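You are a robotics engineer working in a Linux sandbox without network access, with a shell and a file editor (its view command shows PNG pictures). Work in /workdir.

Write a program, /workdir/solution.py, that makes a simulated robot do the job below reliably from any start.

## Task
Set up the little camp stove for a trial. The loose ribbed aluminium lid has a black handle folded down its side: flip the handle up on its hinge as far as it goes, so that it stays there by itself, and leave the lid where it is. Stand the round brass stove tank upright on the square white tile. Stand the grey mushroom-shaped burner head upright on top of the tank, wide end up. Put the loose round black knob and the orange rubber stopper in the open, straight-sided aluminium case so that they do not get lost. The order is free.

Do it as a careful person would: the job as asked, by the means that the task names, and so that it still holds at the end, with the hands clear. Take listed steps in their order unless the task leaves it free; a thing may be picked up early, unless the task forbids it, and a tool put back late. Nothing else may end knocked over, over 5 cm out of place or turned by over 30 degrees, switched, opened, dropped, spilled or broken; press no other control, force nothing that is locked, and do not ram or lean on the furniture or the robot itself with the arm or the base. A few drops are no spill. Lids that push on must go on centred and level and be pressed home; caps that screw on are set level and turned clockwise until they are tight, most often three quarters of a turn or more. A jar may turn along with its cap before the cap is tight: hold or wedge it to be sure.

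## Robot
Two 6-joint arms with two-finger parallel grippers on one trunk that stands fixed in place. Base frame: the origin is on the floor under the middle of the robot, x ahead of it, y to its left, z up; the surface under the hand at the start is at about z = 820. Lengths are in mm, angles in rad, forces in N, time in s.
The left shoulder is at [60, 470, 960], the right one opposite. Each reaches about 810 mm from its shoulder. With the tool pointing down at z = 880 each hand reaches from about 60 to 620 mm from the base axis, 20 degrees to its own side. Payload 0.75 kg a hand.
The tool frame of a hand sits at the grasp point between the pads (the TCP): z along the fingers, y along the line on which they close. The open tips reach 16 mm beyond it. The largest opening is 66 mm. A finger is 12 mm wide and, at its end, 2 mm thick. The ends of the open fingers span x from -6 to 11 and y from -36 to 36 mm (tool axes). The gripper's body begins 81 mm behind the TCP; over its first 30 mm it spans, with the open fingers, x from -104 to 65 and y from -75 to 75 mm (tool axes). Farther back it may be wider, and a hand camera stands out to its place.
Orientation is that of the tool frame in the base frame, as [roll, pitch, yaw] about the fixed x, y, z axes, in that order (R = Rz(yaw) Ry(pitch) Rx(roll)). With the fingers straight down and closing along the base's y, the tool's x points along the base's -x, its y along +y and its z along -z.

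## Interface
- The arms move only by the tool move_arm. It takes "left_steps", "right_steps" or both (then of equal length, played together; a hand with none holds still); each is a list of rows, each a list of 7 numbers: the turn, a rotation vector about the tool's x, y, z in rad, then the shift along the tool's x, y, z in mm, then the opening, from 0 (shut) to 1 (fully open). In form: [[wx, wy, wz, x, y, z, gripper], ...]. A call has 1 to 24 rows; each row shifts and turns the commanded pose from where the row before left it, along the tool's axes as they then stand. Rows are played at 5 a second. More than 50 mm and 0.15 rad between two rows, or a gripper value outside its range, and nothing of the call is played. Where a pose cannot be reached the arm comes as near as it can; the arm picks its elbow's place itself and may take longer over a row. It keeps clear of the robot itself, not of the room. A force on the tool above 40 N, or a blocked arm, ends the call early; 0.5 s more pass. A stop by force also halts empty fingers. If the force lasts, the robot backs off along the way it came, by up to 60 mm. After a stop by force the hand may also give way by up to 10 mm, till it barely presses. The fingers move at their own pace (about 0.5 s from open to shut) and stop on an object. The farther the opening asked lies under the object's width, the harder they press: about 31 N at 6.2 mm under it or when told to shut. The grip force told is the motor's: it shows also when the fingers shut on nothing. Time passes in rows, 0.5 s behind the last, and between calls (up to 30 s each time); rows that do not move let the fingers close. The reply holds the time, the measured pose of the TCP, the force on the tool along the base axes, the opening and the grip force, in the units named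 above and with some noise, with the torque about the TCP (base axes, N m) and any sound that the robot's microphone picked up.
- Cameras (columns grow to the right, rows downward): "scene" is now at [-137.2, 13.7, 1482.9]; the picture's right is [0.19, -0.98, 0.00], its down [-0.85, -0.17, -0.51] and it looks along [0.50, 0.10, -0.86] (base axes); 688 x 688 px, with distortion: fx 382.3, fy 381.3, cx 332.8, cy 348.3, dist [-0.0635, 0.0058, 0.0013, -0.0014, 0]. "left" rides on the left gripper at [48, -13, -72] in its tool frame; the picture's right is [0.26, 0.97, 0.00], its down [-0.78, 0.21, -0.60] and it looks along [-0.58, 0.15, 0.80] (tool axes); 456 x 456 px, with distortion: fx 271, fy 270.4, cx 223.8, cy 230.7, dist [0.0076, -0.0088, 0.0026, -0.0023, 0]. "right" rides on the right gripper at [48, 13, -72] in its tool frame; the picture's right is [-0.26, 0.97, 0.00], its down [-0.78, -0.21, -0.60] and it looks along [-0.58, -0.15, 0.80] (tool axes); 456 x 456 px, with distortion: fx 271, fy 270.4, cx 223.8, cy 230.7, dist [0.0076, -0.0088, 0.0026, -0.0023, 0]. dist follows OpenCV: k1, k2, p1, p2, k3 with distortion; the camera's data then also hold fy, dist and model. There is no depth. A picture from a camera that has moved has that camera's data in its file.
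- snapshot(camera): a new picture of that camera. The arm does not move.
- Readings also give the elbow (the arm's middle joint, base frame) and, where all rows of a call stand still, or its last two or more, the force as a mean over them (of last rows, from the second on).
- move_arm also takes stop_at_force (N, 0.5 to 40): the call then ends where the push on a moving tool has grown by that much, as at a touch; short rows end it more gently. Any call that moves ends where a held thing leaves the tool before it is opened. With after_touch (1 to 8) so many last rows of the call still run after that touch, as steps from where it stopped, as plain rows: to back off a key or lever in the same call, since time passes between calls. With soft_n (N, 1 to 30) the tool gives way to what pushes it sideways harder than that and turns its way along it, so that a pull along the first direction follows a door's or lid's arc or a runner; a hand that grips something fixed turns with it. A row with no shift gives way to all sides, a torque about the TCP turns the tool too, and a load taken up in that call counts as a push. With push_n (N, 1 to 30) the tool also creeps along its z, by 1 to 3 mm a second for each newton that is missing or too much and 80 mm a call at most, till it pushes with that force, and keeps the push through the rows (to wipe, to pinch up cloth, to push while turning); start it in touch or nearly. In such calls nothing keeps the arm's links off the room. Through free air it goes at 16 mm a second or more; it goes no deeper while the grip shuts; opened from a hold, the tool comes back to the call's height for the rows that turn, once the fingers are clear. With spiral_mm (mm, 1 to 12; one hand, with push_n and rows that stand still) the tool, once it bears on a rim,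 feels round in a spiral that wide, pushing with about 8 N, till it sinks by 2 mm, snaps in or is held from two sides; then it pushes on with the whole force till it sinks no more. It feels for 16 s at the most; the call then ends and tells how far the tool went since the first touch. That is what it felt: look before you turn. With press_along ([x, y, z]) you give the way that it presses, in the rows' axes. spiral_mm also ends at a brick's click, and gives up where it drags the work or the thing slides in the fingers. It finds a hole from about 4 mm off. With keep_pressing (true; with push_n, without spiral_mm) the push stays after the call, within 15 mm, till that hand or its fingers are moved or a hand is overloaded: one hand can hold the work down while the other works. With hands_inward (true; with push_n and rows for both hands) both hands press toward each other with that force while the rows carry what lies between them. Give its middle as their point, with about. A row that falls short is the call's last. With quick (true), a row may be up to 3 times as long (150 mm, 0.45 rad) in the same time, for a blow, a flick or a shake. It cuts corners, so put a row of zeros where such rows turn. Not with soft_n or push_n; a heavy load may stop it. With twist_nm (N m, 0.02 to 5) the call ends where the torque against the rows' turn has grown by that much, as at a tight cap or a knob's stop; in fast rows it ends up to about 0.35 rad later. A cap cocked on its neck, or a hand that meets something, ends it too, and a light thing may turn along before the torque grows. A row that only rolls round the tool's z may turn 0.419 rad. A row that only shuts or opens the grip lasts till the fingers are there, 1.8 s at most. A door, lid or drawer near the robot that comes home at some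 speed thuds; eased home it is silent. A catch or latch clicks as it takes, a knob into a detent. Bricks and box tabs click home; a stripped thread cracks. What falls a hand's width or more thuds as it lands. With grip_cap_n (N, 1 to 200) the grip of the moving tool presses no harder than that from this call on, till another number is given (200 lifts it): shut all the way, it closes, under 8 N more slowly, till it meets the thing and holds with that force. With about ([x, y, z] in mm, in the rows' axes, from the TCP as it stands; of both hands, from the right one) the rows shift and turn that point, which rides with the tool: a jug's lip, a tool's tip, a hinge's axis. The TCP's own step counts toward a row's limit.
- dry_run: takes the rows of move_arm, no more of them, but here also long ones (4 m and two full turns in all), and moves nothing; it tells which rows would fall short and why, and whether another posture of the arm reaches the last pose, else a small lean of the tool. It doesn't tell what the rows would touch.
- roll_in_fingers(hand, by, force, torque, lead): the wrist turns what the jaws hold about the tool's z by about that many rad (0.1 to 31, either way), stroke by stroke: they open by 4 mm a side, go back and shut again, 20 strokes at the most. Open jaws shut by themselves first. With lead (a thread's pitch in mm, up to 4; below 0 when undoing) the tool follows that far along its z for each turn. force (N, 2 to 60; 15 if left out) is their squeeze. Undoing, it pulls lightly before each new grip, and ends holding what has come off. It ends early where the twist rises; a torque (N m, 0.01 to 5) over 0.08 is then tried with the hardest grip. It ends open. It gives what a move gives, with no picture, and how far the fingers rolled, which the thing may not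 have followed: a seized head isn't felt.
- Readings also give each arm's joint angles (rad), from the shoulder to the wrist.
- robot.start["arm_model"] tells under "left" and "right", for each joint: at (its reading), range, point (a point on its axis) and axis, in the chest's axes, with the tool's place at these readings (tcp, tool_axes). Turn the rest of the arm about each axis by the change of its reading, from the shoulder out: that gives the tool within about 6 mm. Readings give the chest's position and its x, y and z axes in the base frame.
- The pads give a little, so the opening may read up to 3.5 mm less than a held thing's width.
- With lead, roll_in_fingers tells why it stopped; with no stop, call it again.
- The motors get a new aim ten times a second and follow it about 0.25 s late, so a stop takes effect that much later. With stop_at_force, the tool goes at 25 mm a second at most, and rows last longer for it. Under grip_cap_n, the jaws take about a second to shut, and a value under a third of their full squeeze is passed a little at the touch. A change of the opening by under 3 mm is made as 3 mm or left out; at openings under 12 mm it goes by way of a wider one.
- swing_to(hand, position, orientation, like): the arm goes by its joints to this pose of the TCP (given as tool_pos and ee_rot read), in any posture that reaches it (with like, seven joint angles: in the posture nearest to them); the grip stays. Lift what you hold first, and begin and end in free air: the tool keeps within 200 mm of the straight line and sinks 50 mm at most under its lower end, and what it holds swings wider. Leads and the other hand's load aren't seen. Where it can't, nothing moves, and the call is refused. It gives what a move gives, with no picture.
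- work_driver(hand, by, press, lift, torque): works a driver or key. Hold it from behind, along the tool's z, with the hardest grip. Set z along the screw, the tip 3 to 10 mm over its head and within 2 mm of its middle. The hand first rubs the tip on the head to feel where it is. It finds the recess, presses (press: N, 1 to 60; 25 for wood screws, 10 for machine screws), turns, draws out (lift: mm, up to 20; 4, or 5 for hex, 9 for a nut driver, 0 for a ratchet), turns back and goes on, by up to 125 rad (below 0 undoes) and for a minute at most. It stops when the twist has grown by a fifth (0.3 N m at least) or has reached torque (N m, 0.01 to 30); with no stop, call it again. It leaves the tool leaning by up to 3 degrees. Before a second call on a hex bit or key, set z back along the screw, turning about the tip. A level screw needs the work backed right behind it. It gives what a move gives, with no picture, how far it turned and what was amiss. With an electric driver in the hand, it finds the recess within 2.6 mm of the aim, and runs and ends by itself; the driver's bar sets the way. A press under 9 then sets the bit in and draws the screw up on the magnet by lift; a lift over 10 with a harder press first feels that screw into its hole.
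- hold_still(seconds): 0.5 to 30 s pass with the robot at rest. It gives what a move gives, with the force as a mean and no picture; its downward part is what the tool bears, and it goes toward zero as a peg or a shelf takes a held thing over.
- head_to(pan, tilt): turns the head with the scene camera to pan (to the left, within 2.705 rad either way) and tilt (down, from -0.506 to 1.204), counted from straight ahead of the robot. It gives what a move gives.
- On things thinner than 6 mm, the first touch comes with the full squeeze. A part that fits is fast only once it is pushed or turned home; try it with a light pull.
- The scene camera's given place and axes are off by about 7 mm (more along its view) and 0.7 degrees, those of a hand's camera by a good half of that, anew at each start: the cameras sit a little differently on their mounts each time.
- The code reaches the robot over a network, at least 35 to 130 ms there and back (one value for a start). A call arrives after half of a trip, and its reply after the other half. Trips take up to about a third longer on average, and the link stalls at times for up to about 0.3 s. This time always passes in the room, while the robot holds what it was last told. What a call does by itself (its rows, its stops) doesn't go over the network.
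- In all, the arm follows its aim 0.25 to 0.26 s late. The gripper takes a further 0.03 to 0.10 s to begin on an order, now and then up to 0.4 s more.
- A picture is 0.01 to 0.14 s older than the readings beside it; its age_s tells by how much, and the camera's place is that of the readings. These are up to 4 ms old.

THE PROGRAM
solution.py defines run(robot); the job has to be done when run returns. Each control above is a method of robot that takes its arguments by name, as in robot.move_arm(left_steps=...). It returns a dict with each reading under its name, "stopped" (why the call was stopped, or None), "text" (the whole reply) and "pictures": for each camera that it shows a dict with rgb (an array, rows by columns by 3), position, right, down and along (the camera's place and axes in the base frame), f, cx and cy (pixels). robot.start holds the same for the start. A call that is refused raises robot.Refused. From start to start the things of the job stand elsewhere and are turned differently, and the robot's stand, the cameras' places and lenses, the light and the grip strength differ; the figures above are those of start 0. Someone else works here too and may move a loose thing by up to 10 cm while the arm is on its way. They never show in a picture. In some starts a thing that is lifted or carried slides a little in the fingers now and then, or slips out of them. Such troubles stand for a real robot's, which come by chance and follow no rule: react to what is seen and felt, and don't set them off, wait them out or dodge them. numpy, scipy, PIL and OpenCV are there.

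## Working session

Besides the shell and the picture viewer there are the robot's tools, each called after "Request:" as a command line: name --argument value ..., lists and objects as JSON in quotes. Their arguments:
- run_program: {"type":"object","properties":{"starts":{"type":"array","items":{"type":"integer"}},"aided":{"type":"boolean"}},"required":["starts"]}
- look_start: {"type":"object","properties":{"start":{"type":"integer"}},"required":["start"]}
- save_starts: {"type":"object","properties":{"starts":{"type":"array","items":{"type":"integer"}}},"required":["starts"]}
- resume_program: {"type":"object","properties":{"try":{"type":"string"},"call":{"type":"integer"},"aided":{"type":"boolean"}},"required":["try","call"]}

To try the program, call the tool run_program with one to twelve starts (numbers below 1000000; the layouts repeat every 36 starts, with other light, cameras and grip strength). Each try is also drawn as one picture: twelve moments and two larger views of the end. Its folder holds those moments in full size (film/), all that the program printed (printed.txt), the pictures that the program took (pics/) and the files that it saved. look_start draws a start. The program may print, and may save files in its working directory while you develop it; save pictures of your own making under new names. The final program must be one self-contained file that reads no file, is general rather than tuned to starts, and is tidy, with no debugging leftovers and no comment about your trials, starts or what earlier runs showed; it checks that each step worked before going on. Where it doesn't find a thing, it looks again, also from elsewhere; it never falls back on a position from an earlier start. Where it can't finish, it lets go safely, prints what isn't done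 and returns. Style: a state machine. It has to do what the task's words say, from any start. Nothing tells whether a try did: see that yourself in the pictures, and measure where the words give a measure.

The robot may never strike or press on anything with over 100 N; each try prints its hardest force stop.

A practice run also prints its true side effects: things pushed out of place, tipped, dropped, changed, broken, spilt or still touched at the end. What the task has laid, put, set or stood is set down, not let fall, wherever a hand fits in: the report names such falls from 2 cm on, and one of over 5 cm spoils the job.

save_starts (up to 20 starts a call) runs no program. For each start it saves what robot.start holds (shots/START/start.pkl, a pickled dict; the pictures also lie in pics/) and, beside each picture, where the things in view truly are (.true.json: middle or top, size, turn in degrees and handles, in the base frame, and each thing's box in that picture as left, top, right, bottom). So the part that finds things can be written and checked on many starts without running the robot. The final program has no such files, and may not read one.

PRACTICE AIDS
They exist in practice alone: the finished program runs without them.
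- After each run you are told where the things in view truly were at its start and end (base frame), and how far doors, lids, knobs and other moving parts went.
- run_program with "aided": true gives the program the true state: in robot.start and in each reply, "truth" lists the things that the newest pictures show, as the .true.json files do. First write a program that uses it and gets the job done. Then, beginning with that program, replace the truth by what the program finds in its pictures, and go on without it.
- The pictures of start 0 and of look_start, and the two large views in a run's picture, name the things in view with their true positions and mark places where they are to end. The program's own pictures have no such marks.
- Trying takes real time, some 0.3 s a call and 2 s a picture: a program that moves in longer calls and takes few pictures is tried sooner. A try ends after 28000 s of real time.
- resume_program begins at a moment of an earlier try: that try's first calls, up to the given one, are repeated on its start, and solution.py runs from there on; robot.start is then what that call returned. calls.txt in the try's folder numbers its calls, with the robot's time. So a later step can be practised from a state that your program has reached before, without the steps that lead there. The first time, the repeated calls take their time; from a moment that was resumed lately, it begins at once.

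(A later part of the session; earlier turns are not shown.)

```bash
cd /workdir; ls; ls src dev tmp runs; wc -l src/*.py; cat src/a_shapes.py
```

```text
dev
pics
runs
shots
solution.py
src
start0
tmp
dev:
ds.py
k0.py
mounts.pkl
t1.py
t10.py
t11.py
t2.py
t3.py
t4.py
t5.py
t6.py
t7.py
t8.py
t9.py
v0.py

runs:
003_start0
004_start0
005_start0
006_start0
006_start1
006_start2
006_start4
006_start7
006_start9

src:
a_shapes.py
b_picture.py

tmp:
a.png
all.pkl
all2.pkl
b.png
f00.png
f01.png
f02.png
f03.png
f04.png
f05.png
f06.png
f07.png
f08.png
f09.png
f10.png
f11.png
f12.png
f13.png
f14.png
f15.png
f16.png
f17.png
mont.py
tab.py
  318 src/a_shapes.py
  162 src/b_picture.py
  480 total
"""Set up the camp stove: tank on the tile, burner head on the tank, knob and stopper in the
case, and the lid's handle flipped over to its stop.

Things are found by fitting their outlines to the pictures. One Kalman filter holds their places
together with the errors of the arms' joints and of the scene camera, so every look tells both
where the things are and where the fingers truly are. A state machine (Job) does the work.
Lengths are in mm, angles in rad.
"""
from collections import namedtuple
from functools import cached_property

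import cv2
import numpy as np
from scipy.spatial.transform import Rotation

TABLE = 820.0
UP = np.array([0.0, 0.0, 1.0])
DOWN = np.diag([-1.0, 1.0, -1.0])


# ---------------------------------------------------------------- geometry

def turn(vector):
    return Rotation.from_rotvec(vector).as_matrix()


def turn_of(matrix):
    return Rotation.from_matrix(matrix).as_rotvec()


def squared_up(matrix):
    u, _, vt = np.linalg.svd(matrix)
    return u @ vt


def norm(v):
    return np.linalg.norm(v, axis=-1)


def unit(v):
    return v / (norm(v)[..., None] + 1e-9)


def wrapped(angle):
    return (angle + np.pi) % (2 * np.pi) - np.pi


def heading(angle):
    return np.array([np.cos(angle), np.sin(angle), 0.0])


def bearing(v):
    return np.arctan2(v[1], v[0])


def grid(*axes):
    return np.stack(np.meshgrid(*axes, indexing="ij"), -1).reshape(-1, len(axes))


class Pose:
    """A place p with axes R (as columns)."""

    def __init__(self, p, R=np.eye(3)):
        self.p, self.R = np.array(p, float), R

    def __matmul__(self, other):
        return Pose(self.out(other.p), self.R @ other.R)

    def out(self, points):
        return points @ self.R.T + self.p

    def into(self, points):
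        return (points - self.p) @ self.R

    def inverse(self):
        return Pose(-self.p @ self.R, self.R.T)

    def shifted(self, by):
        return Pose(self.p + by, self.R)

    def nudged(self, six):
        """Shifted by six[:3] and turned about its own place by six[3:]."""
        return Pose(self.p + six[:3], turn(six[3:]) @ self.R)


def nudge_rows(points, gains, pivot):
    """How measures with these gains at these points change as a pose at the pivot is nudged."""
    return np.c_[gains, np.cross(points - pivot, gains)]


def hand_axes(yaw, lean):
    """Fingers down and closing along a level line; they lean towards the yaw's direction."""
    return turn(UP * yaw) @ turn([0, -lean, 0]) @ DOWN


def yaw_of(axes):
    return np.arctan2(-axes[0, 1], axes[1, 1])


# ---------------------------------------------------------------- shapes

class Turned:
    """A round body, given by its profile of (radius, height) points. The origin is its middle."""

    def __init__(self, profile):
        profile = np.array(profile, float)
        self.radius, self.height = profile.max(0)
        self.profile = profile - [0, self.height / 2]
        self.steps = np.diff(self.profile, axis=0)
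        slopes = np.unwrap(np.arctan2(-self.steps[:, 0], self.steps[:, 1]))
        bends = np.append(np.diff(slopes), 0.0)
        samples, self.creases = [], []
        for start, step, slope, bend in zip(self.profile, self.steps, slopes, bends):
            for t in np.linspace(0, 1, 2 + int(norm(step) / 1.5)):
                samples.append([*(start + t * step), slope, t < 1 or bend > -0.3])
            if abs(bend) > 0.6:
                self.creases.append((*(start + step), slope, slope + bend))
        self.samples = np.array(samples)
        self.normals = np.c_[np.cos(slopes), np.sin(slopes)]
        self.around = np.linspace(0, 2 * np.pi, int(np.clip(3 * self.radius, 48, 120)) + 1)
        sides = self.samples[abs(np.cos(self.samples[:, 2])) > 0.2][:, :2]
        picks = sides[np.linspace(0, len(sides) - 1, 40).astype(int)] * [0.7, 0.9]
        spiral = 2.4 * np.arange(len(picks))
        self.core = np.c_[picks[:, 0] * np.cos(spiral), picks[:, 0] * np.sin(spiral), picks[:, 1]]

    def contour(self, eye):
        """Points of the silhouette and the creases as seen from the eye, with their normals."""
        angle = self.around
        towards = eye[0] * np.cos(angle) + eye[1] * np.sin(angle)
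        r, z, slope, convex = self.samples.T
        facing = (np.cos(slope)[:, None] * (towards - r[:, None])
                  + (np.sin(slope) * (eye[2] - z))[:, None])
        i, j = np.nonzero((facing[:-1] * facing[1:] < 0) & (convex[:-1, None] > 0))
        t = facing[i, j] / (facing[i, j] - facing[i + 1, j])
        between = self.samples[i, :3] + t[:, None] * (self.samples[i + 1, :3] - self.samples[i, :3])
        rings = [np.c_[between, angle[j], towards[j]]]
        for ring_r, ring_z, before, after in self.creases:
            seen = np.ones(len(angle), bool)
            for side in (before, after):
                seen &= np.cos(side) * (towards - ring_r) + np.sin(side) * (eye[2] - ring_z) > 0
            ring = np.tile([ring_r, ring_z, (before + after) / 2], (seen.sum(), 1))
            rings.append(np.c_[ring, angle[seen], towards[seen]])
        rings = np.concatenate(rings)
        grazing = np.arctan2(rings[:, 0] - rings[:, 4], eye[2] - rings[:, 1])
        rings[:, 2] = grazing + np.pi * (np.cos(grazing - rings[:, 2]) < 0)
        i, j = np.nonzero(facing[:, :-1] * facing[:, 1:] < 0)
        t = facing[i, j] / (facing[i, j] - facing[i, j + 1])
        flanks = np.c_[self.samples[i, :3], angle[j] + t * angle[1]]
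        r, z, slope, angle = np.concatenate([rings[:, :4], flanks]).T
        radial = np.c_[np.cos(angle), np.sin(angle)]
        return np.c_[radial * r[:, None], z], np.c_[radial * np.cos(slope)[:, None], np.sin(slope)]

    def off_profile(self, r, z):
        """Distances to each piece of the profile; r and z end in an axis for the pieces."""
        dr, dz = r - self.profile[:-1, 0], z - self.profile[:-1, 1]
        sr, sz = self.steps.T
        t = np.clip((dr * sr + dz * sz) / (sr * sr + sz * sz), 0, 1)
        return np.hypot(dr - t * sr, dz - t * sz)

    def hides(self, points, eye):
        """Whether the body lies between each point and the eye."""
        p, ray = points[:, None], unit(eye - points)[:, None]
        a, b = self.normals.T
        level = (self.normals * self.profile[:-1]).sum(1) - b * p[..., 2]
        rise = b * ray[..., 2]
        qa = a * a * (ray[..., :2] ** 2).sum(-1) - rise ** 2
        qb = a * a * (ray[..., :2] * p[..., :2]).sum(-1) + level * rise
        qc = a * a * (p[..., :2] ** 2).sum(-1) - level ** 2
        root = np.sqrt(np.maximum(qb * qb - qa * qc, 0))
        hidden = np.zeros(len(points), bool)
        for sign in (-1, 1):
            t = (sign * root - qb) / np.where(abs(qa) < 1e-9, 1e-9, qa)
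            hit = p + t[..., None] * ray
            on = self.off_profile(norm(hit[..., :2]), hit[..., 2]) < 0.01
            hidden |= (on & (t > 1.5) & (t < norm(eye - points)[:, None])).any(1)
        return hidden

    @cached_property
    def distance_table(self):
        cells = grid(np.arange(0, 100, 0.5), np.arange(-100, 100, 0.5))
        distance = self.off_profile(cells[:, :1], cells[:, 1:]).min(1).reshape(200, 400)
        inside = np.zeros(distance.shape, np.uint8)
        corners = np.round((self.profile + [0, 100])[:, ::-1] * 2).astype(np.int32)
        cv2.fillPoly(inside, [corners], 1)
        return np.where(inside > 0, -distance, distance)

    def distance(self, points):
        """Signed distance of each point from the body; far points get some large value."""
        i = np.minimum(2 * np.hypot(points[..., 0], points[..., 1]) + 0.5, 199).astype(int)
        j = np.clip(2 * points[..., 2] + 200.5, 0, 399).astype(int)
        return self.distance_table[i, j]

    def middle_height(self, tilt):
        """How high the middle is when the body rests with its axis tilted so far."""
        return (self.profile @ [abs(np.sin(tilt)), -np.cos(tilt)]).max()

    @cached_property
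    def skin(self):
        r, z = self.samples[self.samples[:, 0] > 0.6 * self.radius][::3, :2].T
        angle = np.arange(16)[:, None] * np.pi / 8
        return np.stack([r * np.cos(angle), r * np.sin(angle), z + 0 * angle], -1).reshape(-1, 3)


class Lid(Turned):
    """The lid with its strap handle, which is hinged at the rim on the +x side and whose hooked
    end lies over the top while it is folded."""
    HINGE = np.array([57.4, 0.0, 4.0])
    HALF_WIDTH = 6.0
    STOP = np.pi / 2

    def __init__(self, profile):
        super().__init__(profile)
        self.opened = 0.0
        bend = np.linspace(0, np.pi / 2, 9)
        x = np.r_[np.full(21, 58.3), 47.3 + 11 * np.cos(bend), np.linspace(45, 34.5, 6)]
        z = np.r_[np.linspace(6, 46, 21), 48.3 + 11 * np.sin(bend), np.full(6, 59.3)]
        self.spine = np.c_[x, 0 * x, z] - self.HINGE

    def hinge(self, opened):
        """The strap's frame in the lid's."""
        return Pose(self.HINGE - UP * self.height / 2, turn([0, opened, 0]))

    def strap_contour(self, eye, opened):
        spine = self.hinge(opened).out(self.spine)
        along = unit(np.gradient(spine, axis=0))
        across = np.array([0, self.HALF_WIDTH, 0])
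        tip = spine[-1] + np.linspace(-0.6, 0.6, 4)[:, None] * across
        points = np.r_[spine + across, spine - across, tip]
        tangents = np.r_[along, along, np.tile(unit(across), (len(tip), 1))]
        return points, unit(np.cross(tangents, eye - points))


class Tile:
    """A square slab. The origin is its middle."""

    def __init__(self, side, height):
        self.half, self.height, self.radius = side / 2, height, side / np.sqrt(2)
        spread = np.linspace(-0.8, 0.8, 6) * self.half
        self.core = grid(spread, spread, [height / 2])

    def contour(self, eye):
        edge = grid([self.half], np.linspace(-0.94, 0.94, 24) * self.half, [self.height / 2])
        sides = turn(np.outer(np.arange(4) * np.pi / 2, UP))
        points = np.concatenate([edge @ side.T for side in sides])
        return points, unit(np.cross(np.repeat(sides[:, :, 1], len(edge), 0), eye - points))

    def hides(self, points, eye):
        return np.zeros(len(points), bool)

    def distance(self, points):
        return (abs(points) - [self.half, self.half, self.height / 2]).max(-1)

    def middle_height(self, tilt):
        return self.height / 2


class Thing:
    """A thing of the job. Its colour is a range of (brightness, redness, yellowness), as log
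    ratios to the bench. It rests at a pose, or is held at a pose (grip) in a hand's frame."""

    def __init__(self, name, shape, colour, yaws=(0.0,), toppled=()):
        self.name, self.shape, self.colour = name, shape, np.array(colour)
        self.yaws, self.toppled = yaws, toppled
        self.pose = self.holder = self.grip = None

    @property
    def tilt(self):
        return np.arccos(np.clip(self.pose.R[2, 2], -1, 1))

    @property
    def upright(self):
        return self.tilt < 0.3

    @property
    def base(self):
        return self.pose.p[2] - self.shape.middle_height(self.tilt)

    @property
    def top(self):
        return self.pose.p[2] + self.shape.middle_height(np.pi - self.tilt)

    def resting(self, xy, floor, yaw=0.0, tilt=0.0):
        place = [xy[0], xy[1], floor + self.shape.middle_height(tilt)]
        return Pose(place, turn(UP * yaw) @ turn([0, tilt, 0]))

    def apart(self, other):
        return norm(self.pose.p[:2] - other.pose.p[:2])


CASE_FLOOR = 1.5
CASE_BORE = 51.2


def make_things():
    """The things of the job by name; toppled lists the tilts at which one may come to rest."""
    tile = Tile(90, 6)
    tank = Turned([(0, 0), (29.2, 0), (30.9, 1.5), (30.9, 39), (30.1, 42), (28.6, 44.6),
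                   (26.1, 46.9), (18, 51.5), (7, 55.8), (7, 66), (0, 66)])
    head = Turned([(0, 0), (19.8, 0), (19.8, 4), (7.1, 7.2), (7.1, 36), (23.8, 36), (23.9, 46),
                   (16, 48.3), (8, 49.6), (0, 50)])
    knob = Turned([(0, 0), (18.3, 0), (18.4, 8), (17.7, 12), (17.4, 15), (4.5, 18), (0, 18)])
    stopper = Turned([(0, 0), (13.4, 0), (11, 25.7), (0, 25.7)])
    case = Turned([(0, 0), (52.2, 0), (52.4, 75), (CASE_BORE, 75), (CASE_BORE, CASE_FLOOR),
                   (0, CASE_FLOOR)])
    lid = Lid([(0, 0), (55.6, 0), (55.6, 3), (54.3, 4), (54.1, 44), (53.9, 48.6), (51.8, 52.8),
               (47.8, 55.3), (43, 56), (0, 56.6)])
    things = [
        Thing("tile", tile, [(0.7, 2), (-0.2, 0.08), (-0.2, 0.08)], yaws=np.arange(18) * np.pi / 36),
        Thing("tank", tank, [(-2, 2), (0.08, 0.32), (0.35, 1.2)], toppled=(1.571,)),
        Thing("stopper", stopper, [(-2, 2), (0.38, 0.9), (0.15, 0.6)], toppled=(1.664, np.pi)),
        Thing("lid", lid, [(-0.3, 1.1), (-0.12, -0.03), (-0.1, -0.01)]),
        Thing("case", case, [(-0.5, 0.9), (-0.12, -0.03), (-0.1, -0.01)]),
        Thing("knob", knob, [(-1.6, -0.35), (-0.09, 0.0), (-0.22, -0.07)], toppled=(1.571, np.pi)),
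        Thing("head", head, [(-0.9, 0.9), (-0.03, 0.04), (0.045, 0.16)], toppled=(1.46, np.pi)),
    ]
    return {thing.name: thing for thing in things}
```

```bash
cd /workdir; cat src/b_picture.py; cat dev/k0.py; cat solution.py
```

```text
# ---------------------------------------------------------------- pictures

Edges = namedtuple("Edges", "points gains offsets weights matched")


class Picture:
    """An undistorted picture with its camera's pose; masked pixels show the robot itself."""

    def __init__(self, data):
        self.focal = np.array([data["f"], data.get("fy", data["f"])], float)
        self.centre = np.array([data["cx"], data["cy"]], float)
        lens = np.r_[np.c_[np.diag(self.focal), self.centre], [UP]]
        self.rgb = cv2.undistort(data["rgb"], lens, np.array(data.get("dist", [0.0] * 5), float))
        axes = np.stack([data["right"], data["down"], data["along"]], 1)
        self.told = self.pose = Pose(data["position"], squared_up(axes))
        self.tones = cv2.GaussianBlur(16 * np.sqrt(self.rgb.astype(np.float32) + 4), (0, 0), 0.7)
        self.size = np.array(self.rgb.shape[1::-1])
        self.mask = np.ones(self.rgb.shape[:2], np.uint8)
        self.mask[5:-5, 5:-5] = 0

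    def pixels(self, local):
        """Pixels of points in the camera's frame; those behind it land outside the picture."""
        depth = local[..., 2:]
        return np.where(depth > 5, local[..., :2] / np.maximum(depth, 5) * self.focal + self.centre, -9)

    def project(self, points):
        return self.pixels(self.pose.into(points))

    def index(self, pixels):
        cell = np.clip(pixels + 0.5, 0, self.size - 1).astype(int)
        return cell[..., 1], cell[..., 0]

    def shows(self, points):
        return self.mask[self.index(self.project(points))] == 0

    def mask_hull(self, local):
        corners = np.round(self.pixels(local[local[:, 2] > 5])).astype(np.int32)
        hull = cv2.convexHull(corners)
        cv2.fillConvexPoly(self.mask, hull, 1)
        cv2.polylines(self.mask, [hull], True, 1, 7)

    def mask_balls(self, points, radii):
        local = self.pose.into(points)
        for pixel, depth, radius in zip(self.pixels(local), local[:, 2], radii):
            if depth > 2 * radius:
                centre = tuple(int(v) for v in pixel)
                cv2.circle(self.mask, centre, int(radius * self.focal[0] / depth) + 2, 1, -1)

    def directions(self, normals):
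        return unit((normals @ self.pose.R)[:, :2])

    def edges(self, points, normals, spread):
        """Finds the picture's edge nearest to each contour point, along its normal. The gains
        tell how many pixels the point moves along that normal for a shift in space."""
        pixels, across = self.project(points), self.directions(normals)
        along = across[:, ::-1] * [-1, 1]
        reach = max(3.0, 2.5 * spread) + 0.5
        steps = np.arange(-reach, reach + 0.01, 0.5)
        profile = 0
        for side in (-1.5, 0, 1.5):
            at = (pixels + side * along)[:, None] + steps[:, None] * across[:, None]
            profile = profile + cv2.remap(self.tones, at.astype(np.float32), None, cv2.INTER_LINEAR,
                                          borderMode=cv2.BORDER_REPLICATE) / 3
        slope = norm(profile[:, 2:] - profile[:, :-2])
        before, here, after = slope[:, :-2], slope[:, 1:-1], slope[:, 2:]
        peak = (here >= before) & (here > after)
        offset = steps[2:-2] + peak * 0.25 * (before - after) / np.minimum(before - 2 * here + after, -1e-6)
        strength = peak * here ** 2 / (here ** 2 + 36)
        likely = strength ** 1.5 * np.exp(-0.5 * (offset / spread) ** 2)
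        best = np.arange(len(points)), likely.argmax(1)
        weights = likely[best] ** 2 / (likely.sum(1) + 0.05) / (likely[best] + 0.1)
        local = self.pose.into(points)
        gains = np.c_[across, -(across * local[:, :2]).sum(1) / local[:, 2]] * self.focal[0] / local[:, 2:]
        matched = (abs(offset[best]) < 1.3) & (strength[best] > 0.3)
        return Edges(points, gains @ self.pose.R.T, offset[best], 0.3 * weights / spread ** 2, matched)

    @cached_property
    def edge_maps(self):
        """For eight directions, how clearly an edge runs across that direction at each pixel."""
        gx, gy = (cv2.Sobel(self.tones, cv2.CV_32F, *order) / 8 for order in ((1, 0), (0, 1)))
        xx, yy, xy = (gx * gx).sum(2), (gy * gy).sum(2), (gx * gy).sum(2)
        maps = [((xx - yy) * np.cos(twice) + 2 * xy * np.sin(twice)) / (xx + yy + 25)
                for twice in np.arange(8) * np.pi / 4]
        return np.array([cv2.GaussianBlur(m, (0, 0), 1.3) * (self.mask == 0) for m in maps])

    def edge_score(self, pixels, normals):
        across = self.directions(normals)
        bins = np.round(np.arctan2(across[:, 1], across[:, 0]) * 8 / np.pi).astype(int) % 8
        return self.edge_maps[(bins, *self.index(pixels))].mean(-1)

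    @cached_property
    def colours(self):
        """Brightness, redness and yellowness of each pixel, relative to the bench."""
        logs = np.log(cv2.GaussianBlur(self.rgb.astype(np.float32), (0, 0), 1.0) + 6)
        red, green, blue = np.moveaxis(logs, 2, 0)
        colours = np.dstack([green, red - green, green - blue])
        bench = grid(np.arange(240, 560, 5), np.arange(-400, 450, 5), [TABLE])
        seen = colours[self.index(self.project(bench[self.shows(bench)]))]
        return colours - np.median(seen if len(seen) > 50 else colours[self.mask == 0], 0)

    def likeness(self, thing):
        """How well each pixel has the thing's colour, from 0 to 1."""
        low, high = thing.colour.T.astype(np.float32)
        outside = np.maximum(np.maximum(low - self.colours, self.colours - high), 0)
        return np.exp(-((outside / np.float32([0.15, 0.025, 0.025])) ** 2).sum(2)) * (self.mask == 0)

    def outline(self, thing, pose, others=(), spacing=2.5):
        """The visible contour of a thing at a pose: points, normals, and the share that shows."""
        eye = pose.into(self.pose.p)
        local, normals = thing.shape.contour(eye)
        keep = ~thing.shape.hides(local + 0.2 * normals, eye)
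        points, normals = pose.out(local[keep]), normals[keep] @ pose.R.T
        shown = self.shows(points)
        for other in others:
            if other is not thing and shown.any():
                seen_from = other.pose.into(self.pose.p)
                shown[shown] = ~other.shape.hides(other.pose.into(points[shown]), seen_from)
        points, normals = points[shown], normals[shown]
        _, first = np.unique(np.floor(self.project(points) / spacing) @ [1, 4096], return_index=True)
        return points[first], normals[first], shown.mean() if len(shown) else 0.0

    def search(self, thing, places, floor, stances):
        """The best match of a thing among places (x, y) and stances (yaw, tilt): (score, pose)."""
        likeness = self.likeness(thing)
        middles = np.c_[places, np.full(len(places), floor + thing.shape.height / 2)]
        if not len(places) or not self.shows(middles).any():
            return 0.0, None
        distance = np.median(norm(middles - self.pose.p))
        nearby = cv2.blur(likeness, (max(3, int(thing.shape.radius * self.focal[0] / distance)),) * 2)
        places = places[nearby[self.index(self.project(middles))] > 0.2]
        cells = np.floor(places / (0.2 * distance)) @ [1, 4096]
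        best = 0.0, None
        for cell in np.unique(cells):
            group = places[cells == cell]
            shifts = np.c_[group - group.mean(0), np.zeros(len(group))][:, None]
            for yaw, tilt in stances:
                pose = thing.resting(group.mean(0), floor, yaw, tilt)
                points, normals = thing.shape.contour(pose.into(self.pose.p))
                keep = np.flatnonzero(~thing.shape.hides(points + 0.2 * normals, pose.into(self.pose.p)))
                keep = keep[np.linspace(0, len(keep) - 1, 70).astype(int)]
                pixels = self.project(pose.out(points[keep]) + shifts)
                colour = likeness[self.index(self.project(pose.out(thing.shape.core) + shifts))].mean(1)
                scores = self.edge_score(pixels, normals[keep] @ pose.R.T) * (0.3 + 0.7 * colour)
                if scores.max() > best[0]:
                    best = scores.max(), pose.shifted(shifts[scores.argmax(), 0])
        return best


def refine(cov, measure, spreads, start=None):
    """An iterated Kalman update from edges that are sought ever nearer to the outline.
    measure(change, spread) gives pairs of Jacobian rows and Edges. Returns change and cov."""
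    prior = np.linalg.inv(cov)
    change = np.zeros(len(cov)) if start is None else start
    for spread in spreads:
        information, pull = prior.copy(), -prior @ change
        for rows, edges in measure(change, spread):
            information += rows.T @ (rows * edges.weights[:, None])
            pull += rows.T @ (edges.weights * edges.offsets)
        change = change + np.linalg.solve(information, pull)
    return change, np.linalg.inv(information)


import numpy as np
from scipy.spatial.transform import Rotation as Rot
def rot(v): return Rot.from_rotvec(v).as_matrix()
def rvec(R): return Rot.from_matrix(R).as_rotvec()
DOWN=np.diag([-1.,1,-1]); Z=np.array([0,0,1.])
class Chain:
    def __init__(s,start,h):
        m=start['arm_model'][h]; k=[i for i,a in enumerate(m['axis']) if any(a)]; s.k=k
        s.at=np.array(m['at'])[k]; s.range=np.array(m['range'])[k]
        s.pt=np.array(m['point'])[k]+start['chest position']; a=np.array(m['axis'])[k]; s.ax=a/np.linalg.norm(a,axis=1)[:,None]
        s.p0=np.array(m['tcp'])+start['chest position']; u,_,vt=np.linalg.svd(np.array(m['tool_axes']).T); s.R0=u@vt
        s.shoulder=s.pt[1]
    def fk(s,q):
        R=np.eye(3); t=np.zeros(3); A=[];P=[]
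        for a,p,E in zip(s.ax,s.pt,rot(s.ax*(q-s.at)[:,None])):
            A.append(R@a); P.append(R@p+t); t=t+R@(p-E@p); R=R@E
        p=R@s.p0+t; A=np.array(A); s.P=np.array(P)
        return p,R@s.R0,np.r_[np.cross(A,p-s.P).T,A.T]
    def ik(s,p,R,q):
        q=np.array(q)
        for _ in range(30):
            p1,R1,J=s.fk(q); W=np.array([1,1,1,200,200,200.]); e=np.r_[p-p1,rvec(R@R1.T)]*W; J=J*W[:,None]
            if np.linalg.norm(e)<.01: break
            d=np.linalg.solve(J.T@J+np.eye(6)*10,J.T@e); q+=d*min(1,.4/abs(d).max())
        return q
def tool(ch,p,rel=0.,lean=0.):
    d=np.array(p)[:2]-ch.shoulder[:2]; a=np.arctan2(d[1],d[0])
    return rot(Z*a)@rot([0,-lean,0])@rot(Z*rel)@DOWN
import numpy as np
from scipy.spatial.transform import Rotation as Rot
def rot(v): return Rot.from_rotvec(v).as_matrix()
def rvec(R): return Rot.from_matrix(R).as_rotvec()
DOWN=np.diag([-1.,1,-1]); Z=np.array([0,0,1.])
class Chain:
    def __init__(s,start,h):
        m=start['arm_model'][h]; k=[i for i,a in enumerate(m['axis']) if any(a)]; s.k=k
        s.at=np.array(m['at'])[k]; s.range=np.array(m['range'])[k]
        s.pt=np.array(m['point'])[k]+start['chest position']; a=np.array(m['axis'])[k]; s.ax=a/np.linalg.norm(a,axis=1)[:,None]
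        s.p0=np.array(m['tcp'])+start['chest position']; u,_,vt=np.linalg.svd(np.array(m['tool_axes']).T); s.R0=u@vt
        s.shoulder=s.pt[1]
    def fk(s,q):
        R=np.eye(3); t=np.zeros(3); A=[];P=[]
        for a,p,E in zip(s.ax,s.pt,rot(s.ax*(q-s.at)[:,None])):
            A.append(R@a); P.append(R@p+t); t=t+R@(p-E@p); R=R@E
        p=R@s.p0+t; A=np.array(A); s.P=np.array(P)
        return p,R@s.R0,np.r_[np.cross(A,p-s.P).T,A.T]
    def ik(s,p,R,q):
        q=np.array(q)
        for _ in range(30):
            p1,R1,J=s.fk(q); W=np.array([1,1,1,200,200,200.]); e=np.r_[p-p1,rvec(R@R1.T)]*W; J=J*W[:,None]
            if np.linalg.norm(e)<.01: break
            d=np.linalg.solve(J.T@J+np.eye(6)*10,J.T@e); q+=d*min(1,.4/abs(d).max())
        return q
def tool(ch,p,rel=0.,lean=0.):
    d=np.array(p)[:2]-ch.shoulder[:2]; a=np.arctan2(d[1],d[0])
    return rot(Z*a)@rot([0,-lean,0])@rot(Z*rel)@DOWN
import pickle
def run(robot):
    log=[]; last=[robot.start]; mv=[]
    ch={h:Chain(robot.start,h) for h in('left','right')}
    def pose(h):
        r=last[0]; return np.array(r[h+'_tool_pos']),Rot.from_euler('xyz',r[h+'_ee_rot']).as_matrix()
    cmd={h:pose(h) for h in('left','right')}
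    def go(h,p,rel=0,lean=0,g=1.0,step=30,pic=True,R=None):
        p0,R0=cmd[h]; p=np.array(p,float)
        if R is None: R=tool(ch[h],p,rel,lean)
        w=rvec(R0.T@R)
        n=int(max(1,np.ceil(np.linalg.norm(p-p0)/step),np.ceil(np.linalg.norm(w)/0.14)))
        rows=[];Rc=R0
        for i in range(n):
            rows.append([*(w/n),*(Rc.T@(p-p0)/n),g]); Rc=Rc@rot(w/n)
        rows.append([0,0,0,0,0,0,g])
        r=robot.move_arm(**{h+'_steps':[[float(v) for v in x] for x in rows]})
        last[0]=r; cmd[h]=(p,R); mv.append((h,p,R,r))
        if r['stopped'] or np.linalg.norm(pose(h)[0]-p)>15: print(h,p,r['text'])
        if pic: snap(h)
    def snap(c):
        r=robot.snapshot(camera=c); log.append((c,last[0],r))
    T={t['name']:np.array(t['centre']) for t in robot.start['truth']}
    def at(n,z,d=(0,0)): return [T[n][0]+d[0],T[n][1]+d[1],z]
    tank,tile,head,case,lid,knob,stop='small brass stove tank','glue drip tile','stove burner head','ribbed stove case','ribbed stove case cover','stove knob','rubber stopper'
    go('left',[260,330,1060],.3); go('right',[260,-330,1060],-.3); snap('scene')
    h='right'
    go(h,at(knob,1000),0); go(h,at(knob,930),0); go(h,at(knob,925),-1.0,g=.75); go(h,at(knob,925),1.0,g=.5)
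    go(h,at(lid,930,(-50,-10)),-.7,g=.25); go(h,at(lid,930,(-50,-10)),-.7,-.3,g=0); go(h,at(lid,935,(-20,-50)),0,.5)
    go(h,at(tank,960),0,.2); go(h,at(tank,930,(-10,-30)),0,.5); go(h,at(tank,935),-1.2,.2); go(h,at(knob,1000),-2.2,0);go(h,at(knob,950),-1,0)
    go(h,[260,-330,1060],-.3)
    h='left'
    go(h,at(head,1000),0,0); go(h,at(head,930),0,0); go(h,at(head,925),1.2,0,g=.75); go(h,at(head,925),-1.0,0,g=.5); go(h,at(head,925,(-10,30)),0,.5,g=.25)
    go(h,at(tile,940),0,0,g=0); go(h,at(tile,940),0,.4); go(h,at(tile,950),1.5,0)
    go(h,at(stop,960),0,.3); go(h,at(stop,925),0,.25); go(h,at(case,960),0,.35); go(h,at(case,940,(-20,30)),1.0,.3); go(h,at(tank,950,(-20,40)),0,.45)
    go(h,at(head,1000),0,0)
    p=np.array(at(head,980.)); R=tool(ch[h],p)
    for ax in (2,0,1):
        for sgn in (-1,1,-1):
            for k in range(5):
                p[ax]+=sgn*(4 if ax==2 else 2); go(h,p,R=R,pic=False)
    pickle.dump((robot.start,log,mv),open('log.pkl','wb'))
```

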